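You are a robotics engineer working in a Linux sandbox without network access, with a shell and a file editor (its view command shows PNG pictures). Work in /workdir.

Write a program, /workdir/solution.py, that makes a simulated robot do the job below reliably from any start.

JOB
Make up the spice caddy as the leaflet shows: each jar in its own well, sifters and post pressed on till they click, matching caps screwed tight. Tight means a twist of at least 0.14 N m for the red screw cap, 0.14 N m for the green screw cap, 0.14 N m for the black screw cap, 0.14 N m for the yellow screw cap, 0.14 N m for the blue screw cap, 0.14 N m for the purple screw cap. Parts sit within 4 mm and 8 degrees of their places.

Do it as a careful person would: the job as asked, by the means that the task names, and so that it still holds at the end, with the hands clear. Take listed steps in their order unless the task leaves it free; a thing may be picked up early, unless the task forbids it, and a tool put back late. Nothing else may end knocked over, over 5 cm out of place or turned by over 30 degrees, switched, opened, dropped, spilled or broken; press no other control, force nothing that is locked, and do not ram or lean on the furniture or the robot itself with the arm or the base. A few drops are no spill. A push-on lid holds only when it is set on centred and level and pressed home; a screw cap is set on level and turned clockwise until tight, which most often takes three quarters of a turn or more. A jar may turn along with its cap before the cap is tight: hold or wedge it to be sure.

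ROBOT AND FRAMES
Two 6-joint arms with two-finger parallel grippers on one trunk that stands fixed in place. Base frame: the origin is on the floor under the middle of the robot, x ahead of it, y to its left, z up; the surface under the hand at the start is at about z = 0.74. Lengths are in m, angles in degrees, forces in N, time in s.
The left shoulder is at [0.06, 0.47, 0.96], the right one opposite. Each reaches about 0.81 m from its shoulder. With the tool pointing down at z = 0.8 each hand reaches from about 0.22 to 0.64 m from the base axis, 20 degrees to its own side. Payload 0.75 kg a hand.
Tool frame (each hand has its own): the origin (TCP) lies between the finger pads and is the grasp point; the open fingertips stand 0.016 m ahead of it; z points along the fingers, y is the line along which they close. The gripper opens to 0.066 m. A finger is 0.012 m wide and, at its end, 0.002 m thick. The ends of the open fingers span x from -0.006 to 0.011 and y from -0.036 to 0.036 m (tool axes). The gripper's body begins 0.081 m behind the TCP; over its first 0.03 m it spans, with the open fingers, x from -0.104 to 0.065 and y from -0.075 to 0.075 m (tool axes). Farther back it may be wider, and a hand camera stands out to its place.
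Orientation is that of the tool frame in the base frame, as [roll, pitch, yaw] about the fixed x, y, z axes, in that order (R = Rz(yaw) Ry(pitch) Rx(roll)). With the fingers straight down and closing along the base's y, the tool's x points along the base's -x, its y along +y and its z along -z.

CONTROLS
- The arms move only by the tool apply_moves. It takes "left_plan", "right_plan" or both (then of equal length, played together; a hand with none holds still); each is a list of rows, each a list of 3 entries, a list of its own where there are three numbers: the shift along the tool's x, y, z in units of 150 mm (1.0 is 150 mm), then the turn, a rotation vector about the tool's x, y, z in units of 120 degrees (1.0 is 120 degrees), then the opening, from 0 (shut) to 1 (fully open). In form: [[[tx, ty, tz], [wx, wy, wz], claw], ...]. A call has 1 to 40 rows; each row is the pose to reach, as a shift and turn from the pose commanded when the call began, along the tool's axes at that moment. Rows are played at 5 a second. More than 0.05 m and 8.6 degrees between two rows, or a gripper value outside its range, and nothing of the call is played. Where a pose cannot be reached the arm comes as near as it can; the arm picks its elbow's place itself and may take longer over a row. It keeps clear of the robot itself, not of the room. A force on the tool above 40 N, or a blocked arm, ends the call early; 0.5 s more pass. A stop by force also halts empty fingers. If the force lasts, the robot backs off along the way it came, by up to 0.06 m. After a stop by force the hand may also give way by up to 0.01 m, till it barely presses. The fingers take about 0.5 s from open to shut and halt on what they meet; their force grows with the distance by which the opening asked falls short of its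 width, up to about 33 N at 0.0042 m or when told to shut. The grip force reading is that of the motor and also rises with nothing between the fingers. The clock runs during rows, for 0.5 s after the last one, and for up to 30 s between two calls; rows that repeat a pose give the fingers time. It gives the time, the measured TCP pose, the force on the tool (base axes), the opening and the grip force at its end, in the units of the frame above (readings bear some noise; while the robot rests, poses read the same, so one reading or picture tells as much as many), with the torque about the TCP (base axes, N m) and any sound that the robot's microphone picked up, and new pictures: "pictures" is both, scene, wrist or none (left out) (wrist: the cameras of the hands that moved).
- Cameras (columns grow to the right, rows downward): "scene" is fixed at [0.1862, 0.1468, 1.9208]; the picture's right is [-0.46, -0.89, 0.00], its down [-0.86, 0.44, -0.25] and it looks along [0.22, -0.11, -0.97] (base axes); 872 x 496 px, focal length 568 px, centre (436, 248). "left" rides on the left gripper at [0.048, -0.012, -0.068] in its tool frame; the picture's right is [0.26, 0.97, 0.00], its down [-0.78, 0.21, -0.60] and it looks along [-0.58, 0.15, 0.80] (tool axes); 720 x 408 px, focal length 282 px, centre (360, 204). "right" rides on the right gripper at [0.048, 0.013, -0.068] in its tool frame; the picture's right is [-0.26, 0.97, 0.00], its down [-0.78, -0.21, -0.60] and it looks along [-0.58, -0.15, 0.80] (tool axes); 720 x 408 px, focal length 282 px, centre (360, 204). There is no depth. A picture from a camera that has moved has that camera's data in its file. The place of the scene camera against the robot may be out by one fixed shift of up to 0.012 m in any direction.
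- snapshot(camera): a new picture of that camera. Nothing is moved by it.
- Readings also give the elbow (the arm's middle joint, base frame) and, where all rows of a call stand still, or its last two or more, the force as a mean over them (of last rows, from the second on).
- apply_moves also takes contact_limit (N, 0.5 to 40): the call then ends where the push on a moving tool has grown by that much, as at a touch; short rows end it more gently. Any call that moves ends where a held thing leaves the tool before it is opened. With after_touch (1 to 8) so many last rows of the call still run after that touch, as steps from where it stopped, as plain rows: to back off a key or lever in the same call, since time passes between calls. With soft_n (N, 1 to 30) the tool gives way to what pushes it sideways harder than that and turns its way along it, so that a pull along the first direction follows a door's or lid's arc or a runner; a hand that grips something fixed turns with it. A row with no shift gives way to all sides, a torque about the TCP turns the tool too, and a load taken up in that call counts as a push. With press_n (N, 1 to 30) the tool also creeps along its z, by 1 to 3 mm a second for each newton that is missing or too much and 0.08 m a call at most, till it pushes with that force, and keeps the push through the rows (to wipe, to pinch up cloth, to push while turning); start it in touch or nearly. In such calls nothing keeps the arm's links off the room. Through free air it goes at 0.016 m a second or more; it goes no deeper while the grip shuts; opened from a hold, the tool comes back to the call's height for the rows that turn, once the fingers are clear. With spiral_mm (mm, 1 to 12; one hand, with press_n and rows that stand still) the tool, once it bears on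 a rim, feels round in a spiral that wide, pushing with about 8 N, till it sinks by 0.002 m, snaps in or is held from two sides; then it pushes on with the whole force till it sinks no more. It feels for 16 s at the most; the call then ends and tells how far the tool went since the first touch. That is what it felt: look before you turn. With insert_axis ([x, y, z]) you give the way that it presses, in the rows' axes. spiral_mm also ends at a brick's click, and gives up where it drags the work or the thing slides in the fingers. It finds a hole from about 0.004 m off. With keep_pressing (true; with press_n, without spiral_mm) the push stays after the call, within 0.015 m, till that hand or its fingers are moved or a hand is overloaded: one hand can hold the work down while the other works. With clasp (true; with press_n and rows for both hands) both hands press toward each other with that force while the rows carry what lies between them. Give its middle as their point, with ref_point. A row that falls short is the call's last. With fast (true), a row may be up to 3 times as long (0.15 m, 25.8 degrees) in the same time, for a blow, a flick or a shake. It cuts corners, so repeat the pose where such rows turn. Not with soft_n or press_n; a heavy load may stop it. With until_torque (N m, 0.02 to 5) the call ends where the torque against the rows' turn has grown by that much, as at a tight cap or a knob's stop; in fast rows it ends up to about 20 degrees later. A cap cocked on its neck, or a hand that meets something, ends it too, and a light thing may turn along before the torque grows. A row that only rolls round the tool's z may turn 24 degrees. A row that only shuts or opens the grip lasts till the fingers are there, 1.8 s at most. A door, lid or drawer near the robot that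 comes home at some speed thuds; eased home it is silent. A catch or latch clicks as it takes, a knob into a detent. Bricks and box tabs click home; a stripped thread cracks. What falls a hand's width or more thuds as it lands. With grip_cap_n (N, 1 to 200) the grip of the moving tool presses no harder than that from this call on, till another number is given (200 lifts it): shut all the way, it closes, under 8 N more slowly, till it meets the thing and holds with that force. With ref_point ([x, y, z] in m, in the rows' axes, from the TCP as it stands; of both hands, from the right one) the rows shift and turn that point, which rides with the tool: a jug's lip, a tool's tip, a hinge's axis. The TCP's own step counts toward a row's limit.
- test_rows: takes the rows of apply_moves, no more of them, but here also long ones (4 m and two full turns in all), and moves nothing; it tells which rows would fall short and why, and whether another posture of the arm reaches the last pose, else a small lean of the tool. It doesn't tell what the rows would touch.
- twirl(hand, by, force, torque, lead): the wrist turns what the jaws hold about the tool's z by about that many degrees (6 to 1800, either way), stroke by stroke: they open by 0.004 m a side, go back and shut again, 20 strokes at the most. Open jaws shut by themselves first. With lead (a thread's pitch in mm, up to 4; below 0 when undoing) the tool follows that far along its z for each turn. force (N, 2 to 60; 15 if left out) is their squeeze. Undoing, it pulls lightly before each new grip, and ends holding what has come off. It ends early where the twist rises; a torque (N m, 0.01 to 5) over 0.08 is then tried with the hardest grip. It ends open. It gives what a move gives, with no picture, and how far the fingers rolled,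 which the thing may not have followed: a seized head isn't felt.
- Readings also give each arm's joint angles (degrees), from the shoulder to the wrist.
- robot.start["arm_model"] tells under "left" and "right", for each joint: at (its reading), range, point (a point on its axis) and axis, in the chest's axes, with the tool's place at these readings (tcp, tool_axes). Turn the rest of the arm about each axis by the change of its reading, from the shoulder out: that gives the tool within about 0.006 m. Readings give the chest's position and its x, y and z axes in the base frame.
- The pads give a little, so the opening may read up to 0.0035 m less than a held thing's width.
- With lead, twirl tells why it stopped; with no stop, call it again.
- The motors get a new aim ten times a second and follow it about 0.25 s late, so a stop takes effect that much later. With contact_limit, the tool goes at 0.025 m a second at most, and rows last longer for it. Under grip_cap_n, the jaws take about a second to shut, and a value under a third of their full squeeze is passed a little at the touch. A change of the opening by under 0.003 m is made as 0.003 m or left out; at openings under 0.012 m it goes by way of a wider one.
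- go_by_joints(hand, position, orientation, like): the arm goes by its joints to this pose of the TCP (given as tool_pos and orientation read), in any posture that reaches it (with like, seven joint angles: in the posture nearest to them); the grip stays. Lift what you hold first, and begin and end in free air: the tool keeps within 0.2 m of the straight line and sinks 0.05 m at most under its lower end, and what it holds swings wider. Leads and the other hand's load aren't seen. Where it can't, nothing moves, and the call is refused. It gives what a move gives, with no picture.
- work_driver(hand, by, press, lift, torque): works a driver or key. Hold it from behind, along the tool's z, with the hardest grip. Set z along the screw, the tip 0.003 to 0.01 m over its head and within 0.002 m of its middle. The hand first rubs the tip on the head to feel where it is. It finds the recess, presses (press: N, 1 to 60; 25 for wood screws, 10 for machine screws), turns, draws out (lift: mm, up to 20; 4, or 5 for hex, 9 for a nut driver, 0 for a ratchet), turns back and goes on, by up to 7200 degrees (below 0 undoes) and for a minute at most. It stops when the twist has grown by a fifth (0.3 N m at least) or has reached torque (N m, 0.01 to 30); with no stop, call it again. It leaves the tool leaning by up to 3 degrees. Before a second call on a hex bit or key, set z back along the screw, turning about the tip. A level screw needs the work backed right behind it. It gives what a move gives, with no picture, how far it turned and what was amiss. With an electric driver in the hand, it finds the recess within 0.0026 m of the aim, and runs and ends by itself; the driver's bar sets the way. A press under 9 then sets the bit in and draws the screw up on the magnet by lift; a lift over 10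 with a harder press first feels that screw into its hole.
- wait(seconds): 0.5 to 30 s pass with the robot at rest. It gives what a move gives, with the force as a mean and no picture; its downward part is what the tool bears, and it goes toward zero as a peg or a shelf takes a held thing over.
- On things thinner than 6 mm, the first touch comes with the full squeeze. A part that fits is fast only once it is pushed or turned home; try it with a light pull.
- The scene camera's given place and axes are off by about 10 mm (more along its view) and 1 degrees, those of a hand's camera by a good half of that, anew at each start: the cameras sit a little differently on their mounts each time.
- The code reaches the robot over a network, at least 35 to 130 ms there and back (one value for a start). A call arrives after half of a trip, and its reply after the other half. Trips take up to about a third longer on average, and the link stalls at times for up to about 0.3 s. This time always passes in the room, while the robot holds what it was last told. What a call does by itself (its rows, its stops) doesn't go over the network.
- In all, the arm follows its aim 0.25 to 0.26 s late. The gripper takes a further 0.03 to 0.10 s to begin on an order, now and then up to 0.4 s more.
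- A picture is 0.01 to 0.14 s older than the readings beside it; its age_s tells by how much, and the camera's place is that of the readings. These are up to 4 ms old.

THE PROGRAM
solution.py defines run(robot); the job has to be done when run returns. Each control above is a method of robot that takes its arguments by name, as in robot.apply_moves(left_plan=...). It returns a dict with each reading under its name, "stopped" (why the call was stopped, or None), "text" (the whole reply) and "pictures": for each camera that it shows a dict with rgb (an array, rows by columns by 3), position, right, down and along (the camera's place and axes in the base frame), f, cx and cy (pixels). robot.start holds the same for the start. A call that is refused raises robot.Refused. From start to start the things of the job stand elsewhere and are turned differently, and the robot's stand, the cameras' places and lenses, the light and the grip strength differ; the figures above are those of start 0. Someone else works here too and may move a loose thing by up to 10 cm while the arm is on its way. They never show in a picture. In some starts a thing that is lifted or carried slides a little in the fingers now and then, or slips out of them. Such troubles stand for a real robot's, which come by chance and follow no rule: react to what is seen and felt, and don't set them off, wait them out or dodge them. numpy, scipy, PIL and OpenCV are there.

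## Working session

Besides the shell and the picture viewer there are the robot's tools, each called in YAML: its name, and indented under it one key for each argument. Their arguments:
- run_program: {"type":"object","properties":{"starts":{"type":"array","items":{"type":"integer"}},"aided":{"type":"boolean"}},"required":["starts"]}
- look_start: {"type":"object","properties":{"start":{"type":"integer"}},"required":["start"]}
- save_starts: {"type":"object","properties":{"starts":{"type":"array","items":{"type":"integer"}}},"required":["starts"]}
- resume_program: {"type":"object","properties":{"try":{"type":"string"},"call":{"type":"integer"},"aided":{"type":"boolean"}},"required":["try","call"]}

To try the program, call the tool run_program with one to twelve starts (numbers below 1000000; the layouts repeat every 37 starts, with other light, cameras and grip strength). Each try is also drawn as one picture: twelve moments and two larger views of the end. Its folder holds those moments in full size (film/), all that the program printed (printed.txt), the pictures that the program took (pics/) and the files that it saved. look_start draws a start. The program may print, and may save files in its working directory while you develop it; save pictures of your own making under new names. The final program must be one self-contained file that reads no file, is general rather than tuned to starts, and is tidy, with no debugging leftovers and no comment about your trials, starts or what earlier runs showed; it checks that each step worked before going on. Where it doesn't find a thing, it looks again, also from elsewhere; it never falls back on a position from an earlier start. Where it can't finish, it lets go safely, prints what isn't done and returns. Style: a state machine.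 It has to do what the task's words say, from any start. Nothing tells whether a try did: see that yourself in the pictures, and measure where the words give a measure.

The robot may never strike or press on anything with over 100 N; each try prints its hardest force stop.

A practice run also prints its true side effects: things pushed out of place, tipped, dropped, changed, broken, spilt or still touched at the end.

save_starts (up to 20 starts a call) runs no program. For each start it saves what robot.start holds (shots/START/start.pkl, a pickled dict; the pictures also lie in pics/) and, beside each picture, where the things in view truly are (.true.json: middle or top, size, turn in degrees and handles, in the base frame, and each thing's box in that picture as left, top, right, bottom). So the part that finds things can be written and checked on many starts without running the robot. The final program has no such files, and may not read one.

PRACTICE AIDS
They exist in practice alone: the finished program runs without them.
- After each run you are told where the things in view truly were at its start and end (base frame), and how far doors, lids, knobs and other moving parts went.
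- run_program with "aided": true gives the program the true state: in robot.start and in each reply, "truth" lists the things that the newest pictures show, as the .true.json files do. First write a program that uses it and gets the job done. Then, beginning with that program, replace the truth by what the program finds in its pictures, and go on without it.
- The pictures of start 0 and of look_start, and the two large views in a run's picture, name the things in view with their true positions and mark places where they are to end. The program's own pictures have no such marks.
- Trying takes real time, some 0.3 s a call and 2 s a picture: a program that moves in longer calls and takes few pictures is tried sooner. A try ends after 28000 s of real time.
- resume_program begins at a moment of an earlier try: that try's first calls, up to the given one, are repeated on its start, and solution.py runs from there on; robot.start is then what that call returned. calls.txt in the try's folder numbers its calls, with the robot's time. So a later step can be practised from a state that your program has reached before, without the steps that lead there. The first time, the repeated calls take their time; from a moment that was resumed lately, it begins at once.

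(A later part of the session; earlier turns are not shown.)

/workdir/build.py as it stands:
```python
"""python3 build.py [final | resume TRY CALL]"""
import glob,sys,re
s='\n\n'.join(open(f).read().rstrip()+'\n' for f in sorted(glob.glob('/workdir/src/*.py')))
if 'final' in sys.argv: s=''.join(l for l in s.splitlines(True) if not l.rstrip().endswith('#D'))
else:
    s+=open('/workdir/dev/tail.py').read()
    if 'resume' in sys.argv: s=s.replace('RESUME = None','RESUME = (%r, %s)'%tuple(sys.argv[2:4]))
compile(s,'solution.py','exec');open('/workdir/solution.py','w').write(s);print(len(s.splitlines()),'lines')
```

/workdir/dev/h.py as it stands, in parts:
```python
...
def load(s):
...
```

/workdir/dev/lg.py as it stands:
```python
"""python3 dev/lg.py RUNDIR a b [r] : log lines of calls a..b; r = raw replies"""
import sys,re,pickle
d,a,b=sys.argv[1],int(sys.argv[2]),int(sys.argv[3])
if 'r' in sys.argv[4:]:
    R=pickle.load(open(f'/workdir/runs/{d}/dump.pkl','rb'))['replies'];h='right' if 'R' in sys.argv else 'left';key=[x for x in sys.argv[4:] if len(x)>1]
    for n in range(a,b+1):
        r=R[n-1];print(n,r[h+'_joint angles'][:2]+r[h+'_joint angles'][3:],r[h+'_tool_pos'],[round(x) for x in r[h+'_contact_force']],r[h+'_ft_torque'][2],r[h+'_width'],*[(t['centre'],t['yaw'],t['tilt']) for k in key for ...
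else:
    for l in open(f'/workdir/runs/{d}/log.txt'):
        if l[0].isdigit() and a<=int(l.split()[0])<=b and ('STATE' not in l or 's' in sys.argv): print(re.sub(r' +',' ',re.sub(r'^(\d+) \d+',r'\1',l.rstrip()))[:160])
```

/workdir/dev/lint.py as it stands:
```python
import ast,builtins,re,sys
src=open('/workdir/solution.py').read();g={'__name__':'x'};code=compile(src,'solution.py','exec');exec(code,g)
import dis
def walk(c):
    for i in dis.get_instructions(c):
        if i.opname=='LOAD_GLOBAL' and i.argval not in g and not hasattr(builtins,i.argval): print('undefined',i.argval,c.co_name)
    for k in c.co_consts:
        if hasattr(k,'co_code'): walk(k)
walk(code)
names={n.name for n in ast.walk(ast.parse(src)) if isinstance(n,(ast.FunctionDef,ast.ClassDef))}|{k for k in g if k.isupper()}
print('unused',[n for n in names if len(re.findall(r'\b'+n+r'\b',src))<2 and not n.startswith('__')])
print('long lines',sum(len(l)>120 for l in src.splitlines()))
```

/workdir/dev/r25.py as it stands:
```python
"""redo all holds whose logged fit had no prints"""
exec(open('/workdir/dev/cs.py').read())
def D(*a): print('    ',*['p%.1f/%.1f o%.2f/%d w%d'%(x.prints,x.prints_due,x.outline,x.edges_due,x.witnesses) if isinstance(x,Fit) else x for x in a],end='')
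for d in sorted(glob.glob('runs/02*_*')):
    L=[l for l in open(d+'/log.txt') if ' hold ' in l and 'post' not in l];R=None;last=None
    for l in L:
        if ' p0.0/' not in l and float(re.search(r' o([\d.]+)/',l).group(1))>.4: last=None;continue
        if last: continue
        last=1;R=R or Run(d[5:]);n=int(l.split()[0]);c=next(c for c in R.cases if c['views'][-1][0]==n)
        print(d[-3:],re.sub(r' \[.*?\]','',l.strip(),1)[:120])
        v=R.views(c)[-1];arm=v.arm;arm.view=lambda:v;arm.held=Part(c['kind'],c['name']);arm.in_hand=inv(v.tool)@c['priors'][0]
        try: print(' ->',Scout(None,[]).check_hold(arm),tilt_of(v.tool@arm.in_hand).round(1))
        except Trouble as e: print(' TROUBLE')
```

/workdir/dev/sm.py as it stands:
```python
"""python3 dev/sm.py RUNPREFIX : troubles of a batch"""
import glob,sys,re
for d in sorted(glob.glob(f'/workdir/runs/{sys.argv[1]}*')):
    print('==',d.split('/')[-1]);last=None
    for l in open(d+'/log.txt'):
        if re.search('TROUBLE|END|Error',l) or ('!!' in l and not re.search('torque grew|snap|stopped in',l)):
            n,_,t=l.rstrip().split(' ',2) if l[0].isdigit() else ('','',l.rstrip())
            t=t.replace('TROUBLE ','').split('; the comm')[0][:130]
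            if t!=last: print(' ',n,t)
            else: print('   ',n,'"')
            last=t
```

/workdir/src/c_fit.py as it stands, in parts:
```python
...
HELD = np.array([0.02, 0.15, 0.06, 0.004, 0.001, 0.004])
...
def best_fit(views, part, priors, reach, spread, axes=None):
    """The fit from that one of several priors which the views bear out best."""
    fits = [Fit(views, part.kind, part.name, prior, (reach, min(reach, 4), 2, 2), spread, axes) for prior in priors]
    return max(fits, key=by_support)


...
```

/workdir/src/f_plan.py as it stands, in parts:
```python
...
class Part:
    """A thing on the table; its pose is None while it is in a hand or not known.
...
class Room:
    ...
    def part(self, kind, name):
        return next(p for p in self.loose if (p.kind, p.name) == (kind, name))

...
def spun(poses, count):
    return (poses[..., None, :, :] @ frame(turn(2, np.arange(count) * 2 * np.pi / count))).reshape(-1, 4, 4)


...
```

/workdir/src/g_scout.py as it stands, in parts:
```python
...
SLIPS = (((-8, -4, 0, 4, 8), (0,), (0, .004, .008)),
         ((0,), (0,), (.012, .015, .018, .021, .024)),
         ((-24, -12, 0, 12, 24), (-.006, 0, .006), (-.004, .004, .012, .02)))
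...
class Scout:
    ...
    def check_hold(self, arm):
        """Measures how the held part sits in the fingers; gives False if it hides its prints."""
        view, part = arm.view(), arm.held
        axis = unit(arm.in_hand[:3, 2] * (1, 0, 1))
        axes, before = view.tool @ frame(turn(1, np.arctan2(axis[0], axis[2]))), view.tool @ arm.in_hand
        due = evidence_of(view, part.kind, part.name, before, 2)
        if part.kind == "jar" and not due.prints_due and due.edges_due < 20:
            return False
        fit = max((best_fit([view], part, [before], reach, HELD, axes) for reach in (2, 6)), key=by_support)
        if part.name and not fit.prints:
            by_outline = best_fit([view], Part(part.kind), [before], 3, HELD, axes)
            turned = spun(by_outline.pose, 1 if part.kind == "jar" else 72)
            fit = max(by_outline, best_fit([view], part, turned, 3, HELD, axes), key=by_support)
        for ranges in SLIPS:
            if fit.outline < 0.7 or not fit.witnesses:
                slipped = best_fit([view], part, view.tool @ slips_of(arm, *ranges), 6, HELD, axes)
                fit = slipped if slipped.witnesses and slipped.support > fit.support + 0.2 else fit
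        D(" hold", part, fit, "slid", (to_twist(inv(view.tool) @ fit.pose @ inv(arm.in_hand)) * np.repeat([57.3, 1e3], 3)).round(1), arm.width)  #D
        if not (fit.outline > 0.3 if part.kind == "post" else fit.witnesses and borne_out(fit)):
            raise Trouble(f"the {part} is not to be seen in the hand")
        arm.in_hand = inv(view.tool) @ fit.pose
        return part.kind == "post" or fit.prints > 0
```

```bash
cd /workdir && python3 - <<'E'
from dev.ed import *
cut('g','''        if part.name and not fit.prints:''','''        for ranges in SLIPS''','''        if fit.prints_due and not fit.prints:
            by_outline = best_fit([view], Part(part.kind), [before], 3, HELD, axes)
            turned = best_fit([view], part, spun(by_outline.pose, 72 if part.kind == "cap" else 1), 3, HELD, axes)
            fit = max(by_outline, turned, key=by_support) if turned.prints else by_outline
''')
E
timeout 550 python3 dev/r25.py 2>/dev/null | grep "^  " | sed 's/slid.*\]//' | cut -c12-70 | paste - - ; python3 build.py && python3 dev/lint.py; python3 dev/lg.py 024_start242 730 760 | cut -c1-170 | head -12; python3 dev/lg.py 024_start211 1450 1480 | cut -c1-170 | head -12
```

```text
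thyme sifter p0.0/0.0 o0.85/28 w1  0.0367 -> False 1.4	salt cap p0.0/0.0 o0.88/37 w1  0.0448 -> False 16.6
thyme cap p0.0/0.0 o0.82/35 w1  0.0444 -> False 4.5	onion cap p0.0/0.0 o0.85/35 w1  0.0445 -> False 14.7
mustard sifter p0.0/0.0 o0.82/28 w1  0.0368 -> False 1.6	pepper cap p1.0/1.0 o0.59/32 w1  0.0448 -> True 0.8
paprika jar p1.0/1.0 o0.86/40 w1  0.0429 -> True 2.0	paprika cap p0.0/0.0 o0.83/36 w1  0.0444 -> False 24.4
mustard cap p0.4/0.5 o0.84/32 w1  0.0445 -> True 0.8	mustard cap p1.0/1.0 o0.78/32 w1  0.0445 -> True 2.7
paprika cap p1.0/1.0 o0.79/33 w1  0.0445 -> True 1.4	paprika jar p0.9/1.0 o0.84/38 w1  0.0429 -> True 1.7
pepper jar p1.0/1.0 o0.65/12 w1  0.0439 -> True 59.2	mustard jar p1.0/1.0 o0.49/40 w1  0.0433 -> True 7.2
mustard jar p1.0/1.0 o0.88/36 w1  0.0429 -> True 1.1	onion cap p0.0/0.0 o0.68/35 w1  0.0445 -> False 2.5
salt cap p0.0/0.0 o0.85/34 w1  0.0449 -> False 23.3	onion jar p1.0/1.0 o0.78/40 w1  0.043 -> True 2.0
paprika cap p0.0/0.0 o0.71/37 w1  0.0445 -> False 25.9	thyme sifter p0.0/0.0 o0.85/28 w1  0.0369 -> False 30.8
salt cap p0.0/0.0 o0.78/35 w1  0.0447 -> False 11.3	salt sifter p0.0/0.0 o0.81/28 w1  0.0371 -> False 1.1
pepper sifter p0.0/0.0 o0.73/28 w1  0.0367 -> False 2.3	onion cap p0.0/0.0 o0.78/36 w1  0.0442 -> False 1.3
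salt cap p0.0/0.0 o0.87/34 w1  0.0449 -> False 23.9	salt jar p1.0/1.0 o0.00/0 w1  0.0428 -> True 87.2
salt cap p0.0/0.0 o0.87/33 w1  0.045 -> False 0.7	onion sifter p0.0/0.0 o0.65/26 w1  0.037 -> False 1.5
paprika sifter p0.0/0.0 o0.73/28 w1  0.0369 -> False 1.3	
2486 lines
unused []
long lines 12
730 creep 2.7/1.1 2.6/1.5 2.5/1.5 1.7/0.7 1.8/0.6 1.9/0.6 1.5/0.6 [-2. -2. 13.]
731 !! snap None
731 press 9 [ 1.4 2.4 15.1] 0.864 snap
735 plans paprika sifter []
735 TROUBLE paprika sifter there is no way to take the paprika sifter
737 plans paprika sifter [(12.2, 'right', 46, False)]
741 update paprika sifter p2.0/2.0 o0.75/70 w2 [ 0.7019 -0.1499 0.7458] t0.2 err[0 1 0] tt0 #134 moved [ 0.6 -0.6 -0.2]
748 creep 19.2/3.6 9.1/1.9 4.3/1.1 1.2/1.1 0.4/2.1 -0.1/1.0 [-10. -6. 5.]
749 grip 0.0369
751 hold paprika sifter p0.0/0.0 o0.73/28 w1 [ 0.7002 -0.1517 0.7646] t1.3 err[-1 1 1] tt0 #135 slid [-0.5 1. 0.8 0.6 -0.1 -0.4] 0.0369
753 hold paprika sifter p0.0/0.0 o0.84/28 w1 [ 0.2843 -0.062 0.7719] t1.6 err[0 1 0] tt2 #137 slid [ 0.7 -0.8 -0.2 -0.1 -0.2 1.1] 0.0369
756 creep 9.8/3.7 3.6/2.7 0.6/1.5 [-4. -4. 4.]
1454 update paprika cap p1.0/1.0 o0.65/44 w1 [ 0.3371 -0.0816 0.749 ] t2.9 err[ 3 -4 -4] tt0 #258 moved [-3.5 -0.1 -4. ]
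1454 plans paprika cap []
1454 TROUBLE paprika cap there is no way to take the paprika cap
1456 plans paprika cap [(1.8, 'left', -20, True)]
1462 update paprika cap p2.0/2.0 o0.88/76 w2 [ 0.3394 -0.0824 0.7505] t1.1 err[ 5 -4 -2] tt0 #259 moved [ 2.7 -1. 1.5]
1467 creep 26.2/0.9 9.2/2.7 4.1/1.5 2.0/0.2 -0.0/0.5 [-3. 4. 2.]
1468 grip 0.0444
1470 hold paprika cap p1.0/1.0 o0.76/20 w1 [ 0.3405 -0.0826 0.7723] t1.2 err[ 5 -5 -2] tt0 #260 slid [ 0.2 1.1 -0.4 0.3 0.1 -1. ] 0.0444
1475 update paprika sifter p1.0/1.0 o0.66/27 w1 [0.365 0.2192 0.8526] t1.1 err[ 6 -5 2] tt0 #262 moved [0.4 0. 2.3]
1477 update paprika sifter p2.0/2.0 o0.74/60 w2 [0.3647 0.2192 0.8517] t1.0 err[ 6 -5 1] tt0 #263 moved [-0.3 -0. -0.9]
1479 hold paprika cap p1.0/1.0 o0.76/20 w1 [0.3637 0.2188 0.8899] t1.2 err[ 6 -4 0] tt2 #264 slid [ 0.3 1.3 0. 0.1 -0.1 0.2] 0.0443
```

```bash
cd /workdir && python3 build.py && rm -rf src_bak_024 && cp -r src src_bak_025
```

```text
2486 lines
```

run_program:
  starts: [216,217,218,219,220,221,222,223,224,225]
  aided: true

```text
start 216: the program ran to its end; ended at 2149 s after 1552 calls; force stops 1, the hardest at 40 N; side effects: none; picture: runs/025_start216/film.png
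truly, at the start (base frame, m): spice caddy middle [0.478, 0.042, 0.769], turned -85.0 degrees; square paprika jar middle [0.278, 0.229, 0.792], turned 156.0 degrees; square thyme jar middle [0.31, 0.446, 0.802], turned 45.0 degrees; square pepper jar middle [0.297, 0.592, 0.762], turned 6.0 degrees; square mustard jar middle [0.476, 0.448, 0.802], turned -82.0 degrees; square salt jar middle [0.554, 0.324, 0.802], turned 10.0 degrees; square onion jar middle [0.474, 0.591, 0.762], turned -64.0 degrees; sifter middle [0.377, -0.126, 0.746], turned -3.0 degrees; red screw cap middle [0.476, -0.296, 0.763], turned 119.0 degrees; sifter middle [0.32, -0.3, 0.756], turned -109.0 degrees; green screw cap middle [0.456, -0.137, 0.753], turned 65.0 degrees; sifter middle [0.271, -0.125, 0.746], turned -121.0 degrees; black screw cap middle [0.338, -0.453, 0.753], turned -80.0 degrees; sifter middle [0.298, -0.04, 0.746], turned -34.0 degrees; yellow screw cap middle [0.446, -0.369, 0.763], turned -90.0 degrees; sifter middle [0.558, -0.128, 0.746], turned -4.0 degrees
truly, at the end (base frame, m): spice caddy middle [0.399, 0.128, 0.769], turned -86.0 degrees; square paprika jar middle [0.347, 0.205, 0.802], turned 92.0 degrees; square thyme jar middle [0.353, 0.125, 0.802], turned 1.0 degrees; square pepper jar middle [0.359, 0.045, 0.802], turned -88.0 degrees; square mustard jar middle [0.439, 0.212, 0.802], turned -179.0 degrees; square salt jar middle [0.445, 0.132, 0.802], turned 2.0 degrees; square onion jar middle [0.451, 0.052, 0.802], turned 2.0 degrees; red screw cap middle [0.347, 0.205, 0.847], turned -44.0 degrees; green screw cap middle [0.353, 0.125, 0.847], turned 62.0 degrees; black screw cap middle [0.359, 0.045, 0.847], turned -93.0 degrees; yellow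 screw cap middle [0.439, 0.212, 0.847], turned -58.0 degrees; blue screw cap middle [0.445, 0.132, 0.847], turned 106.0 degrees; purple screw cap middle [0.451, 0.052, 0.847], turned -33.0 degrees; carrying post middle [0.399, 0.128, 0.847], turned -136.0 degrees; slate board middle [0.422, 0.399, 0.745], turned -89.0 degrees; tea light middle [0.35, -0.617, 0.748], turned -90.0 degrees

start 217: the program ran to its end; ended at 2045 s after 1415 calls; force stops 0; side effects: none; picture: runs/025_start217/film.png
truly, at the start (base frame, m): spice caddy middle [0.459, 0.052, 0.769], turned -93.0 degrees; square paprika jar middle [0.514, 0.36, 0.802], turned 133.0 degrees; square thyme jar middle [0.463, 0.218, 0.779], turned 92.0 degrees; square pepper jar middle [0.308, 0.402, 0.802], turned -86.0 degrees; square mustard jar middle [0.452, 0.46, 0.802], turned -80.0 degrees; square salt jar middle [0.36, 0.491, 0.802], turned -124.0 degrees; square onion jar middle [0.534, 0.443, 0.802], turned 32.0 degrees; sifter middle [0.582, -0.134, 0.746], turned -6.0 degrees; red screw cap middle [0.49, -0.463, 0.753], turned 129.0 degrees; sifter middle [0.384, -0.462, 0.746], turned 179.0 degrees; green screw cap middle [0.335, -0.14, 0.753], turned -107.0 degrees; sifter middle [0.284, -0.494, 0.746], turned 93.0 degrees; black screw cap middle [0.534, -0.335, 0.763], turned 106.0 degrees; sifter middle [0.304, -0.225, 0.756], turned 10.0 degrees; yellow screw cap middle [0.446, -0.369, 0.763], turned -90.0 degrees; sifter middle [0.422, -0.128, 0.746], turned 56.0 degrees
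truly, at the end (base frame, m): spice caddy middle [0.392, 0.12, 0.769], turned -93.0 degrees; square paprika jar middle [0.35, 0.203, 0.802], turned 84.0 degrees; square thyme jar middle [0.346, 0.123, 0.802], turned -95.0 degrees; square pepper jar middle [0.341, 0.043, 0.802], turned 174.0 degrees; square mustard jar middle [0.442, 0.198, 0.802], turned 174.0 degrees; square salt jar middle [0.438, 0.118, 0.802], turned 174.0 degrees; square onion jar middle [0.433, 0.038, 0.802], turned -6.0 degrees; red screw cap middle [0.35, 0.203, 0.847], turned -10.0 degrees; green screw cap middle [0.346, 0.123, 0.847], turned 72.0 degrees; black screw cap middle [0.341, 0.043, 0.847], turned -37.0 degrees; yellow screw cap middle [0.442, 0.198, 0.847], turned -69.0 degrees; blue screw cap middle [0.438, 0.118, 0.847], turned -123.0 degrees; purple screw cap middle [0.433, 0.038, 0.847], turned 38.0 degrees; carrying post middle [0.392, 0.12, 0.847], turned 57.0 degrees; slate board middle [0.4, 0.409, 0.745], turned -87.0 degrees; tea light middle [0.35, -0.617, 0.748], turned -90.0 degrees

start 218: the program ran to its end; ended at 583 s after 356 calls; force stops 16, the hardest at 40 N; side effects: none; picture: runs/025_start218/film.png
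truly, at the start (base frame, m): spice caddy middle [0.529, 0.056, 0.769], turned -80.0 degrees; square paprika jar middle [0.358, 0.365, 0.802], turned 9.0 degrees; square thyme jar middle [0.469, 0.641, 0.762], turned -98.0 degrees; square pepper jar middle [0.361, 0.613, 0.792], turned 154.0 degrees; square mustard jar middle [0.532, 0.477, 0.802], turned -96.0 degrees; square salt jar middle [0.467, 0.235, 0.762], turned 10.0 degrees; square onion jar middle [0.31, 0.226, 0.792], turned -171.0 degrees; sifter middle [0.327, 0.147, 0.746], turned -49.0 degrees; red screw cap middle [0.599, -0.383, 0.753], turned 38.0 degrees; sifter middle [0.304, -0.24, 0.756], turned -120.0 degrees; green screw cap middle [0.342, -0.131, 0.763], turned 121.0 degrees; sifter middle [0.436, -0.319, 0.756], turned 58.0 degrees; black screw cap middle [0.679, -0.323, 0.753], turned -179.0 degrees; sifter middle [0.524, -0.409, 0.746], turned 151.0 degrees; yellow screw cap middle [0.498, -0.315, 0.763], turned -89.0 degrees; sifter middle [0.293, 0.022, 0.746], turned 80.0 degrees
truly, at the end (base frame, m): spice caddy middle [0.422, 0.154, 0.769], turned -80.0 degrees; square paprika jar middle [0.358, 0.365, 0.802], turned 9.0 degrees; square thyme jar middle [0.471, 0.642, 0.762], turned -97.0 degrees; square pepper jar middle [0.41, 0.561, 0.772], turned 171.0 degrees; square mustard jar middle [0.454, 0.24, 0.802], turned -170.0 degrees; square salt jar middle [0.467, 0.161, 0.802], turned 100.0 degrees; square onion jar middle [0.48, 0.083, 0.802], turned -170.0 degrees; sifter middle [0.564, 0.377, 0.756], turned -22.0 degrees; red screw cap middle [0.599, -0.383, 0.753], turned 38.0 degrees; sifter middle [0.304, -0.24, 0.756], turned -120.0 degrees; green screw cap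 middle [0.342, -0.131, 0.763], turned 121.0 degrees; sifter middle [0.436, -0.319, 0.756], turned 58.0 degrees; black screw cap middle [0.679, -0.323, 0.753], turned -179.0 degrees; sifter middle [0.524, -0.409, 0.746], turned 151.0 degrees; yellow screw cap middle [0.498, -0.315, 0.763], turned -89.0 degrees; sifter middle [0.293, 0.022, 0.746], turned 80.0 degrees
Not done: the pepper jar (stopped in row 4 (left hand): the force on the tool passed its limit at 40 N (the readings are from after the stop); the commanded pose is now the measured one)
Not done: the thyme jar (an earlier step is open)
Not done: the paprika jar (an earlier step is open)
Not done: the onion sifter (an earlier step is open)
Not done: the salt sifter (an earlier step is open)
Not done: the mustard sifter (an earlier step is open)
Not done: the pepper sifter (an earlier step is open)
Not done: the thyme sifter (an earlier step is open)
Not done: the paprika sifter (an earlier step is open)
Not done: the onion cap (an earlier step is open)
Not done: the salt cap (an earlier step is open)
Not done: the mustard cap (an earlier step is open)
Not done: the pepper cap (an earlier step is open)
Not done: the thyme cap (an earlier step is open)
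Not done: the paprika cap (an earlier step is open)
Not done: the post (an earlier step is open)

start 219: the program ran to its end; ended at 1966 s after 1460 calls; force stops 0; side effects: none; picture: runs/025_start219/film.png
truly, at the start (base frame, m): spice caddy middle [0.445, 0.097, 0.769], turned -89.0 degrees; square paprika jar middle [0.615, 0.596, 0.762], turned 132.0 degrees; square thyme jar middle [0.301, 0.167, 0.792], turned 95.0 degrees; square pepper jar middle [0.509, 0.438, 0.802], turned -38.0 degrees; square mustard jar middle [0.44, 0.518, 0.802], turned -76.0 degrees; square salt jar middle [0.318, 0.5, 0.802], turned 76.0 degrees; square onion jar middle [0.415, 0.645, 0.762], turned -145.0 degrees; sifter middle [0.408, -0.083, 0.746], turned -175.0 degrees; red screw cap middle [0.508, -0.39, 0.753], turned -151.0 degrees; sifter middle [0.355, -0.293, 0.756], turned 175.0 degrees; green screw cap middle [0.593, -0.166, 0.758], turned -93.0 degrees; sifter middle [0.404, -0.421, 0.746], turned 59.0 degrees; black screw cap middle [0.333, -0.382, 0.753], turned 75.0 degrees; sifter middle [0.472, -0.169, 0.756], turned -91.0 degrees; yellow screw cap middle [0.446, -0.319, 0.763], turned -90.0 degrees; sifter middle [0.341, -0.167, 0.756], turned -78.0 degrees
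truly, at the end (base frame, m): spice caddy middle [0.43, 0.162, 0.769], turned -91.0 degrees; square paprika jar middle [0.387, 0.243, 0.802], turned -93.0 degrees; square thyme jar middle [0.384, 0.163, 0.802], turned 86.0 degrees; square pepper jar middle [0.382, 0.083, 0.802], turned -94.0 degrees; square mustard jar middle [0.478, 0.241, 0.802], turned 176.0 degrees; square salt jar middle [0.476, 0.161, 0.802], turned 86.0 degrees; square onion jar middle [0.474, 0.081, 0.802], turned 86.0 degrees; red screw cap middle [0.387, 0.243, 0.847], turned -84.0 degrees; green screw cap middle [0.384, 0.163, 0.847], turned 162.0 degrees; black screw cap middle [0.382, 0.083, 0.847], turned -156.0 degrees; yellow screw cap middle [0.478, 0.241, 0.847], turned 58.0 degrees; blue screw cap middle [0.476, 0.161, 0.847], turned 145.0 degrees; purple screw cap middle [0.474, 0.081, 0.847], turned -33.0 degrees; carrying post middle [0.43, 0.162, 0.847], turned -12.0 degrees; slate board middle [0.391, 0.464, 0.745], turned -83.0 degrees; tea light middle [0.35, -0.567, 0.748], turned -90.0 degrees

start 220: the program ran to its end; ended at 2062 s after 1493 calls; force stops 0; side effects: none; picture: runs/025_start220/film.png
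truly, at the start (base frame, m): spice caddy middle [0.505, 0.092, 0.769], turned -90.0 degrees; square paprika jar middle [0.399, 0.313, 0.802], turned -85.0 degrees; square thyme jar middle [0.594, 0.523, 0.802], turned 62.0 degrees; square pepper jar middle [0.384, 0.611, 0.762], turned -16.0 degrees; square mustard jar middle [0.515, 0.464, 0.802], turned -87.0 degrees; square salt jar middle [0.622, 0.264, 0.792], turned -38.0 degrees; square onion jar middle [0.553, 0.3, 0.802], turned -87.0 degrees; sifter middle [0.44, -0.08, 0.746], turned -11.0 degrees; red screw cap middle [0.398, -0.34, 0.763], turned 41.0 degrees; sifter middle [0.595, -0.215, 0.756], turned -75.0 degrees; green screw cap middle [0.332, -0.044, 0.753], turned 35.0 degrees; sifter middle [0.313, -0.298, 0.756], turned 103.0 degrees; black screw cap middle [0.484, -0.398, 0.753], turned 164.0 degrees; sifter middle [0.343, -0.149, 0.756], turned 65.0 degrees; yellow screw cap middle [0.496, -0.319, 0.763], turned -90.0 degrees; sifter middle [0.3, -0.23, 0.756], turned -159.0 degrees
truly, at the end (base frame, m): spice caddy middle [0.426, 0.146, 0.769], turned -90.0 degrees; square paprika jar middle [0.38, 0.226, 0.802], turned 178.0 degrees; square thyme jar middle [0.38, 0.146, 0.802], turned 87.0 degrees; square pepper jar middle [0.381, 0.066, 0.802], turned -93.0 degrees; square mustard jar middle [0.472, 0.226, 0.802], turned 178.0 degrees; square salt jar middle [0.472, 0.146, 0.802], turned -92.0 degrees; square onion jar middle [0.473, 0.066, 0.802], turned 178.0 degrees; red screw cap middle [0.38, 0.226, 0.847], turned -93.0 degrees; green screw cap middle [0.38, 0.146, 0.847], turned -123.0 degrees; black screw cap middle [0.381, 0.066, 0.847], turned -18.0 degrees; yellow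 screw cap middle [0.472, 0.226, 0.847], turned 57.0 degrees; blue screw cap middle [0.472, 0.146, 0.847], turned 176.0 degrees; purple screw cap middle [0.473, 0.066, 0.847], turned 160.0 degrees; carrying post middle [0.426, 0.146, 0.847], turned -11.0 degrees; tea light middle [0.4, -0.567, 0.748], turned -90.0 degrees; slate board middle [0.457, 0.42, 0.745], turned -94.0 degrees

start 221: the program ran to its end; ended at 2231 s after 1600 calls; force stops 0; side effects: none; picture: runs/025_start221/film.png
truly, at the start (base frame, m): spice caddy middle [0.514, 0.099, 0.769], turned -99.0 degrees; square paprika jar middle [0.322, 0.148, 0.792], turned -42.0 degrees; square thyme jar middle [0.476, 0.257, 0.786], turned -7.0 degrees; square pepper jar middle [0.531, 0.257, 0.784], turned 159.0 degrees; square mustard jar middle [0.494, 0.474, 0.802], turned -81.0 degrees; square salt jar middle [0.455, 0.374, 0.802], turned -36.0 degrees; square onion jar middle [0.289, 0.609, 0.762], turned -71.0 degrees; sifter middle [0.595, -0.079, 0.746], turned 73.0 degrees; red screw cap middle [0.36, -0.191, 0.763], turned 113.0 degrees; sifter middle [0.301, -0.078, 0.746], turned 48.0 degrees; green screw cap middle [0.332, -0.403, 0.753], turned -47.0 degrees; sifter middle [0.417, -0.363, 0.754], turned 151.0 degrees; black screw cap middle [0.634, -0.233, 0.759], turned -83.0 degrees; sifter middle [0.354, 0.039, 0.746], turned 133.0 degrees; yellow screw cap middle [0.496, -0.319, 0.763], turned -90.0 degrees; sifter middle [0.743, -0.353, 0.746], turned -57.0 degrees
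truly, at the end (base frame, m): spice caddy middle [0.434, 0.152, 0.769], turned -98.0 degrees; square paprika jar middle [0.4, 0.238, 0.802], turned -101.0 degrees; square thyme jar middle [0.389, 0.159, 0.802], turned 79.0 degrees; square pepper jar middle [0.377, 0.08, 0.802], turned -101.0 degrees; square mustard jar middle [0.491, 0.225, 0.802], turned 169.0 degrees; square salt jar middle [0.48, 0.146, 0.802], turned -11.0 degrees; square onion jar middle [0.468, 0.067, 0.802], turned -11.0 degrees; red screw cap middle [0.4, 0.238, 0.847], turned -40.0 degrees; green screw cap middle [0.389, 0.159, 0.847], turned -176.0 degrees; black screw cap middle [0.377, 0.08, 0.847], turned -86.0 degrees; yellow screw cap middle [0.491, 0.225, 0.847], turned 155.0 degrees; blue screw cap middle [0.48, 0.146, 0.847], turned 47.0 degrees; purple screw cap middle [0.468, 0.067, 0.847], turned -118.0 degrees; carrying post middle [0.434, 0.152, 0.847], turned -107.0 degrees; slate board middle [0.441, 0.424, 0.745], turned -88.0 degrees; tea light middle [0.4, -0.567, 0.748], turned -90.0 degrees

start 222: the program ran to its end; ended at 1924 s after 1443 calls; force stops 0; side effects: none; picture: runs/025_start222/film.png
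truly, at the start (base frame, m): spice caddy middle [0.503, 0.112, 0.769], turned -90.0 degrees; square paprika jar middle [0.363, 0.625, 0.762], turned 84.0 degrees; square thyme jar middle [0.312, 0.464, 0.802], turned 17.0 degrees; square pepper jar middle [0.442, 0.569, 0.792], turned 6.0 degrees; square mustard jar middle [0.488, 0.479, 0.802], turned -80.0 degrees; square salt jar middle [0.441, 0.376, 0.802], turned -108.0 degrees; square onion jar middle [0.318, 0.257, 0.792], turned -70.0 degrees; sifter middle [0.325, -0.055, 0.746], turned 95.0 degrees; red screw cap middle [0.542, -0.257, 0.763], turned 178.0 degrees; sifter middle [0.297, 0.061, 0.746], turned -105.0 degrees; green screw cap middle [0.434, -0.387, 0.753], turned -63.0 degrees; sifter middle [0.336, -0.4, 0.746], turned -151.0 degrees; black screw cap middle [0.552, -0.416, 0.753], turned -33.0 degrees; sifter middle [0.713, -0.25, 0.746], turned -161.0 degrees; yellow screw cap middle [0.496, -0.319, 0.763], turned -90.0 degrees; sifter middle [0.316, -0.163, 0.756], turned -152.0 degrees
truly, at the end (base frame, m): spice caddy middle [0.425, 0.16, 0.769], turned -91.0 degrees; square paprika jar middle [0.381, 0.241, 0.802], turned 86.0 degrees; square thyme jar middle [0.379, 0.161, 0.802], turned -94.0 degrees; square pepper jar middle [0.378, 0.081, 0.802], turned -94.0 degrees; square mustard jar middle [0.473, 0.24, 0.802], turned 176.0 degrees; square salt jar middle [0.471, 0.16, 0.802], turned 176.0 degrees; square onion jar middle [0.47, 0.08, 0.802], turned -4.0 degrees; red screw cap middle [0.381, 0.241, 0.847], turned 68.0 degrees; green screw cap middle [0.379, 0.161, 0.847], turned 117.0 degrees; black screw cap middle [0.378, 0.081, 0.847], turned -138.0 degrees;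 yellow screw cap middle [0.473, 0.24, 0.847], turned 161.0 degrees; blue screw cap middle [0.471, 0.16, 0.847], turned -4.0 degrees; purple screw cap middle [0.47, 0.08, 0.847], turned 176.0 degrees; carrying post middle [0.425, 0.16, 0.847], turned -100.0 degrees; slate board middle [0.436, 0.428, 0.745], turned -87.0 degrees; tea light middle [0.4, -0.567, 0.748], turned -90.0 degrees

start 223: the program ran to its end; ended at 2106 s after 1518 calls; force stops 0; side effects: none; picture: runs/025_start223/film.png
truly, at the start (base frame, m): spice caddy middle [0.534, 0.07, 0.769], turned -85.0 degrees; square paprika jar middle [0.703, 0.449, 0.762], turned 24.0 degrees; square thyme jar middle [0.457, 0.517, 0.802], turned 174.0 degrees; square pepper jar middle [0.368, 0.186, 0.762], turned 70.0 degrees; square mustard jar middle [0.515, 0.462, 0.802], turned -72.0 degrees; square salt jar middle [0.597, 0.257, 0.762], turned -43.0 degrees; square onion jar middle [0.341, 0.338, 0.802], turned -144.0 degrees; sifter middle [0.331, -0.114, 0.746], turned -101.0 degrees; red screw cap middle [0.655, -0.389, 0.753], turned 20.0 degrees; sifter middle [0.567, -0.117, 0.746], turned -116.0 degrees; green screw cap middle [0.315, -0.292, 0.763], turned -16.0 degrees; sifter middle [0.301, -0.387, 0.756], turned 175.0 degrees; black screw cap middle [0.653, -0.317, 0.753], turned 171.0 degrees; sifter middle [0.351, -0.502, 0.746], turned 45.0 degrees; yellow screw cap middle [0.496, -0.369, 0.763], turned -90.0 degrees; sifter middle [0.492, -0.211, 0.756], turned -67.0 degrees
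truly, at the end (base frame, m): spice caddy middle [0.382, 0.125, 0.769], turned -85.0 degrees; square paprika jar middle [0.329, 0.2, 0.802], turned 94.0 degrees; square thyme jar middle [0.336, 0.121, 0.802], turned -177.0 degrees; square pepper jar middle [0.344, 0.041, 0.802], turned 3.0 degrees; square mustard jar middle [0.42, 0.209, 0.802], turned 3.0 degrees; square salt jar middle [0.428, 0.129, 0.802], turned -177.0 degrees; square onion jar middle [0.436, 0.05, 0.802], turned -177.0 degrees; red screw cap middle [0.329, 0.2, 0.847], turned -89.0 degrees; green screw cap middle [0.336, 0.121, 0.847], turned 33.0 degrees; black screw cap middle [0.344, 0.041, 0.847], turned 96.0 degrees; yellow screw cap middle [0.42, 0.209, 0.847], turned 168.0 degrees; blue screw cap middle [0.428, 0.129, 0.847], turned 62.0 degrees; purple screw cap middle [0.436, 0.05, 0.847], turned -14.0 degrees; carrying post middle [0.382, 0.125, 0.847], turned -106.0 degrees; slate board middle [0.471, 0.404, 0.745], turned -78.0 degrees; tea light middle [0.4, -0.617, 0.748], turned -90.0 degrees

start 224: the program ran to its end; ended at 2221 s after 1543 calls; force stops 0; side effects: none; picture: runs/025_start224/film.png
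truly, at the start (base frame, m): spice caddy middle [0.531, 0.095, 0.769], turned -94.0 degrees; square paprika jar middle [0.699, 0.424, 0.762], turned -109.0 degrees; square thyme jar middle [0.461, 0.624, 0.762], turned -48.0 degrees; square pepper jar middle [0.377, 0.474, 0.802], turned -45.0 degrees; square mustard jar middle [0.518, 0.472, 0.802], turned -94.0 degrees; square salt jar middle [0.552, 0.246, 0.786], turned 161.0 degrees; square onion jar middle [0.329, 0.259, 0.792], turned -66.0 degrees; sifter middle [0.573, -0.242, 0.756], turned 159.0 degrees; red screw cap middle [0.393, -0.32, 0.763], turned 6.0 degrees; sifter middle [0.302, 0.162, 0.746], turned 94.0 degrees; green screw cap middle [0.357, -0.05, 0.753], turned 63.0 degrees; sifter middle [0.458, -0.409, 0.746], turned 17.0 degrees; black screw cap middle [0.654, -0.355, 0.753], turned 20.0 degrees; sifter middle [0.344, -0.22, 0.756], turned 88.0 degrees; yellow screw cap middle [0.496, -0.319, 0.763], turned -90.0 degrees; sifter middle [0.574, -0.412, 0.746], turned 151.0 degrees
truly, at the end (base frame, m): spice caddy middle [0.435, 0.163, 0.769], turned -94.0 degrees; square paprika jar middle [0.395, 0.246, 0.802], turned -97.0 degrees; square thyme jar middle [0.389, 0.167, 0.802], turned -7.0 degrees; square pepper jar middle [0.383, 0.087, 0.802], turned -97.0 degrees; square mustard jar middle [0.487, 0.239, 0.802], turned 173.0 degrees; square salt jar middle [0.481, 0.159, 0.802], turned 83.0 degrees; square onion jar middle [0.474, 0.08, 0.802], turned 83.0 degrees; red screw cap middle [0.395, 0.246, 0.847], turned -69.0 degrees; green screw cap middle [0.389, 0.167, 0.847], turned -112.0 degrees; black screw cap middle [0.383, 0.087, 0.847], turned -113.0 degrees; yellow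 screw cap middle [0.487, 0.239, 0.847], turned -172.0 degrees; blue screw cap middle [0.481, 0.159, 0.847], turned 69.0 degrees; purple screw cap middle [0.474, 0.08, 0.847], turned -67.0 degrees; carrying post middle [0.435, 0.163, 0.847], turned 39.0 degrees; tea light middle [0.4, -0.567, 0.748], turned -90.0 degrees; slate board middle [0.455, 0.435, 0.745], turned -101.0 degrees

start 225: the program ran to its end; ended at 1445 s after 890 calls; force stops 3, the hardest at 52 N; side effects: sc thyme is still touched; picture: runs/025_start225/film.png
truly, at the start (base frame, m): spice caddy middle [0.53, 0.083, 0.769], turned -85.0 degrees; square paprika jar middle [0.376, 0.625, 0.762], turned 2.0 degrees; square thyme jar middle [0.518, 0.286, 0.792], turned 90.0 degrees; square pepper jar middle [0.352, 0.427, 0.802], turned 50.0 degrees; square mustard jar middle [0.51, 0.495, 0.802], turned -81.0 degrees; square salt jar middle [0.417, 0.359, 0.802], turned 78.0 degrees; square onion jar middle [0.474, 0.556, 0.802], turned -92.0 degrees; sifter middle [0.412, -0.247, 0.756], turned 132.0 degrees; red screw cap middle [0.66, -0.307, 0.753], turned 96.0 degrees; sifter middle [0.332, -0.266, 0.756], turned 139.0 degrees; green screw cap middle [0.327, 0.027, 0.753], turned 86.0 degrees; sifter middle [0.57, -0.139, 0.756], turned -103.0 degrees; black screw cap middle [0.633, -0.377, 0.753], turned -50.0 degrees; sifter middle [0.351, -0.402, 0.746], turned -138.0 degrees; yellow screw cap middle [0.496, -0.319, 0.763], turned -90.0 degrees; sifter middle [0.55, -0.21, 0.756], turned 50.0 degrees
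truly, at the end (base frame, m): spice caddy middle [0.416, 0.183, 0.769], turned -89.0 degrees; square paprika jar middle [0.375, 0.631, 0.762], turned -3.0 degrees; square thyme jar middle [0.474, 0.454, 0.878], turned 87.0 degrees; square pepper jar middle [0.352, 0.427, 0.802], turned 50.0 degrees; square mustard jar middle [0.286, 0.222, 0.792], turned 135.0 degrees; square salt jar middle [0.378, 0.533, 0.772], turned -47.0 degrees; square onion jar middle [0.463, 0.104, 0.802], turned 1.0 degrees; sifter middle [0.412, -0.247, 0.756], turned 132.0 degrees; red screw cap middle [0.66, -0.307, 0.753], turned 96.0 degrees; sifter middle [0.332, -0.266, 0.756], turned 139.0 degrees; green screw cap middle [0.325, 0.023, 0.753], turned 92.0 degrees; sifter middle [0.57, -0.139, 0.756], turned -103.0 degrees; black screw cap middle [0.633, -0.377, 0.753], turned -50.0 degrees; sifter middle [0.351, -0.402, 0.746], turned -138.0 degrees; yellow screw cap middle [0.496, -0.319, 0.763], turned -90.0 degrees; sifter middle [0.55, -0.21, 0.756], turned 50.0 degrees
                                            ^^^^^^^^^^^^^^^^^^^^^^^^^^^^^^^
TimeoutError: dev limit
```

```bash
cd /workdir; python3 dev/sm.py 025 | grep -v '"$' | cut -c1-110; n=$(grep -m1 "TROUBLE.*force" runs/025_start218/log.txt | cut -d' ' -f1); python3 dev/lg.py 025_start218 $((n-28)) $((n+3)) s | cut -c1-180
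```

```text
== 025_start216
  115 post stopped in row 6 (left hand): the held thing left the tool
  371 paprika jar stopped in row 4 (left hand): the held thing left the tool
  1494 post stopped in row 4 (left hand): the held thing left the tool
  1495 post stopped in row 4 (left hand): the force on the tool passed its limit at 40 N (the readings are fro
  1552 END real 2256 cpu 164 rss 218
== 025_start217
  968 mustard cap the mustard cap is not where it was
  1415 END real 2181 cpu 128 rss 235
== 025_start218
  315 pepper jar stopped in row 4 (left hand): the force on the tool passed its limit at 40 N (the readings ar
  316 pepper jar stopped in row 6 (left hand): the force on the tool passed its limit at 40 N (the readings ar
  318 pepper jar stopped in row 4 (left hand): the force on the tool passed its limit at 40 N (the readings ar
  321 pepper jar stopped in row 6 (left hand): the force on the tool passed its limit at 40 N (the readings ar
  323 pepper jar stopped in row 4 (left hand): the force on the tool passed its limit at 40 N (the readings ar
  356 END real 695 cpu 66 rss 212
== 025_start219
  1460 END real 2077 cpu 132 rss 333
== 025_start220
  1493 END real 2212 cpu 124 rss 372
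== 025_start221
  576 onion sifter the onion sifter is not where it was
  857    !! pop None
  1600 END real 2327 cpu 158 rss 221
== 025_start222
  1443 END real 2063 cpu 122 rss 211
== 025_start223
  454 paprika jar stopped in row 4 (left hand): the held thing left the tool
  1518 END real 2230 cpu 135 rss 215
== 025_start224
  1378 paprika cap the paprika cap is not where it was
  1543 END real 2304 cpu 142 rss 211
== 025_start225
  265 salt jar the caddy is not where it was
  308 mustard jar the caddy is not where it was
  371 salt jar the caddy is not where it was
  388 salt jar stopped in row 1 (left hand): the force on the tool passed its limit at 52 N (the readings are 
  391 salt jar the salt jar is not to be seen in the hand
  455 mustard jar the caddy is not where it was
  704 salt jar the caddy is not where it was
  771 mustard jar the caddy is not where it was
  781 mustard jar stopped in row 1 (left hand): the force on the tool passed its limit at 40 N (the readings a
  823 salt jar the caddy is not where it was
  867 thyme jar the caddy is not where it was
  890 thyme jar stopped in row 14 (left hand): the force on the tool passed its limit at 40 N (the readings ar
       if _tm.time() - _T0 > LIMIT or _S['n'] > STOP or _S.get('tr', 0) > 20: raise TimeoutError('dev limit')
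   TimeoutError: dev limit
  890 END real 1596 cpu 165 rss 215
287 creep 3.0/1.1 0.5/1.0 [ 1. -1. 0.]
291 creep 15.4/1.0 8.1/0.7 2.7/0.3 0.7/0.1 [-0. 1. 4.]
291 STATE release mustard jar left
295 STATE check mustard jar left
299 update mustard jar p0.0/0.0 o0.79/72 w2 [0.4541 0.2401 0.8011] t0.8 err[ 0 0 -1] tt0 #43 moved [ 0.8 -1.4 -0.9]
299 check mustard jar aside 1.9 high -1.2 tilt 0.8 False
299 STATE choose mustard jar left
299 STATE plan pepper jar left
299 plans pepper jar [(2.9, 'left', 30, True)]
299 STATE approach pepper jar left
304 update pepper jar p2.0/2.0 o0.88/95 w2 [0.3601 0.6139 0.7917] t0.7 err[-1 1 0] tt0 #44 moved [-4.6 1.6 -0.3]
305 STATE take pepper jar left
311 creep 41.9/3.2 21.2/3.7 10.8/2.3 5.5/1.7 3.1/1.1 -0.0/1.3 [-2. -2. 3.]
312 grip 0.0428
313 STATE deliver pepper jar left
314 hold pepper jar p1.0/1.0 o0.65/28 w1 [0.3596 0.6149 0.8169] t1.4 err[-1 1 0] tt0 #46 slid [-0.5 1.2 -0.3 -0.9 0.2 -0.5] 0.0428
314 STATE insert pepper jar left
315 !! None stopped in row 4 (left hand): the force on the tool passed its limit at 40 N (the readings are from after the stop); the commanded pose is now the m
315 TROUBLE pepper jar stopped in row 4 (left hand): the force on the tool passed its limit at 40 N (the readings are from after the stop); the commanded pose i
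315 STATE recover pepper jar left
316 !! None stopped in row 6 (left hand): the force on the tool passed its limit at 40 N (the readings are from after the stop); the commanded pose is now the m
316 TROUBLE pepper jar stopped in row 6 (left hand): the force on the tool passed its limit at 40 N (the readings are from after the stop); the commanded pose i
316 STATE recover pepper jar left
318 !! None stopped in row 4 (left hand): the force on the tool passed its limit at 40 N (the readings are from after the stop); the commanded pose is now the m
318 TROUBLE pepper jar stopped in row 4 (left hand): the force on the tool passed its limit at 40 N (the readings are from after the stop); the commanded pose i
318 STATE recover pepper jar left
```

```bash
cd /workdir && grep "room \[" runs/025_start218/log.txt; python3 dev/lg.py 025_start218 318 356 s | grep -v '!!' | cut -c1-90 | head -30; python3 - <<'E'
import pickle,numpy as np
x=pickle.load(open('/workdir/runs/025_start218/dump.pkl','rb'))
for n in list(range(311,332))+[350,353,356]:
    r=x['replies'][n-1];print(n,r['left_tool_pos'],r['left_orientation'],r['left_contact_force'],r['left_ft_torque'],r['left_width'],bool(r['stopped']))
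E
ls runs/025_start218/film
```

```text
81 169 room [0.245 0.694] 2 [0.712 0.092] 
318 TROUBLE pepper jar stopped in row 4 (left hand): the force on the tool passed its limi
318 STATE recover pepper jar left
320 TROUBLE pepper jar stopped in row 4 (left hand): the force on the tool passed its limi
320 STATE recover pepper jar left
321 TROUBLE pepper jar stopped in row 6 (left hand): the force on the tool passed its limi
321 STATE recover pepper jar left
323 TROUBLE pepper jar stopped in row 4 (left hand): the force on the tool passed its limi
323 STATE recover pepper jar left
325 TROUBLE pepper jar stopped in row 4 (left hand): the force on the tool passed its limi
325 STATE recover pepper jar left
327 TROUBLE pepper jar stopped in row 4 (left hand): the force on the tool passed its limi
327 STATE recover pepper jar left
329 TROUBLE pepper jar stopped in row 4 (left hand): the force on the tool passed its limi
329 STATE recover pepper jar left
331 TROUBLE pepper jar stopped in row 4 (left hand): the force on the tool passed its limi
331 STATE recover pepper jar left
333 TROUBLE pepper jar stopped in row 4 (left hand): the force on the tool passed its limi
333 STATE recover pepper jar left
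335 TROUBLE pepper jar stopped in row 4 (left hand): the force on the tool passed its limi
335 STATE recover pepper jar left
337 TROUBLE pepper jar stopped in row 4 (left hand): the force on the tool passed its limi
337 STATE recover pepper jar left
339 TROUBLE pepper jar stopped in row 4 (left hand): the force on the tool passed its limi
339 STATE recover pepper jar left
341 TROUBLE pepper jar stopped in row 4 (left hand): the force on the tool passed its limi
341 STATE recover pepper jar left
343 TROUBLE pepper jar stopped in row 4 (left hand): the force on the tool passed its limi
343 STATE finish pepper jar left
351 creep 91.5/0.3 81.2/0.6 70.4/0.7 59.9/1.1 51.4/1.1 49.1/7.0 47.1/11.0 [-4. 7. 26.]
356 END real 695 cpu 66 rss 212
311 [0.3622, 0.6069, 0.8092] [179.5, 30.2, -119.7] [-2.4, -1.8, 2.6] [0.05, 0.1, 0.02] 0.0658 False
312 [0.3623, 0.6073, 0.8086] [179.5, 30.2, -119.5] [-3.9, -2.6, 2.8] [0.1, 0.17, 0.14] 0.0428 False
313 [0.361, 0.609, 0.8339] [179.7, 30.5, -119.0] [-0.5, -0.4, -6.1] [-0.02, -0.05, -0.03] 0.0428 False
314 [0.361, 0.609, 0.8342] [179.8, 30.4, -118.8] [-0.6, 0.1, -6.0] [-0.05, -0.09, -0.01] 0.0428 False
315 [0.3496, 0.5934, 0.8473] [176.8, 24.9, -126.6] [3.7, 1.1, -3.7] [-0.34, 0.44, -0.02] 0.0428 True
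316 [0.3501, 0.5928, 0.8472] [177.0, 25.1, -126.1] [1.3, 0.2, -1.4] [0.02, 0.21, -0.01] 0.0428 True
317 [0.349, 0.593, 0.8457] [176.7, 24.6, -126.8] [-1.1, -2.4, 0.7] [0.05, 0.02, 0.03] 0.0428 False
318 [0.3346, 0.5892, 0.8497] [173.5, 20.8, -128.4] [2.0, 1.6, -3.6] [-0.27, 0.25, -0.03] 0.0428 True
319 [0.3466, 0.593, 0.8472] [176.5, 24.6, -127.1] [0.9, -1.3, -2.0] [-0.04, 0.26, -0.06] 0.0428 False
320 [0.3345, 0.5897, 0.8495] [173.9, 21.1, -128.2] [2.2, 0.6, -2.5] [-0.22, 0.39, -0.05] 0.0428 True
321 [0.3349, 0.5887, 0.8489] [174.3, 21.5, -127.8] [-0.3, 0.8, -2.5] [0.01, -0.06, -0.07] 0.0428 True
322 [0.3325, 0.5895, 0.8474] [173.5, 20.5, -128.7] [-2.7, 0.0, -0.1] [-0.05, -0.06, -0.03] 0.0428 False
323 [0.3176, 0.5839, 0.8541] [170.9, 16.1, -130.2] [1.1, 1.1, -3.3] [-0.36, 0.25, -0.03] 0.0428 True
324 [0.3332, 0.5887, 0.8484] [173.5, 20.7, -129.1] [0.5, -0.4, 1.4] [0.01, 0.07, -0.03] 0.0428 False
325 [0.319, 0.5846, 0.8535] [170.8, 16.9, -130.2] [-1.2, -0.8, -2.1] [0.03, 0.08, -0.04] 0.0428 True
326 [0.3287, 0.5878, 0.8445] [172.8, 20.1, -129.2] [1.0, -0.7, 1.3] [-0.02, 0.06, 0.0] 0.0428 False
327 [0.3138, 0.5841, 0.8541] [170.0, 16.3, -130.7] [0.6, 1.9, -2.0] [-0.42, 0.35, -0.01] 0.0428 True
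328 [0.3279, 0.5886, 0.848] [172.6, 20.2, -129.2] [0.7, -0.4, 0.9] [-0.01, 0.06, 0.02] 0.0428 False
329 [0.313, 0.5844, 0.8544] [169.8, 16.1, -130.4] [-1.0, -0.2, -1.7] [-0.07, 0.13, -0.01] 0.0428 True
330 [0.3247, 0.5895, 0.8477] [172.2, 20.1, -129.2] [-0.4, -0.9, 0.5] [-0.03, -0.03, -0.04] 0.0428 False
331 [0.3104, 0.5854, 0.854] [169.5, 16.2, -130.8] [-0.9, -1.5, -2.2] [0.01, 0.05, -0.08] 0.0428 True
350 [0.4084, 0.5265, 0.8187] [-179.7, 1.5, -112.5] [-3.6, 2.2, 19.7] [-0.14, 0.51, -0.09] 0.0431 False
353 [0.411, 0.531, 0.8167] [-179.0, 2.1, -112.0] [2.2, 1.0, 0.6] [0.01, 0.07, -0.02] 0.0549 False
356 [0.3021, 0.4345, 1.0295] [179.2, 1.2, 177.6] [5.5, -0.2, 1.4] [-0.05, -0.06, 0.06] 0.0661 False
00_0s.png
01_28s.png
02_58s.png
03_83s.png
04_112s.png
05_145s.png
06_201s.png
07_252s.png
08_317s.png
09_394s.png
10_489s.png
11_583s.png
```

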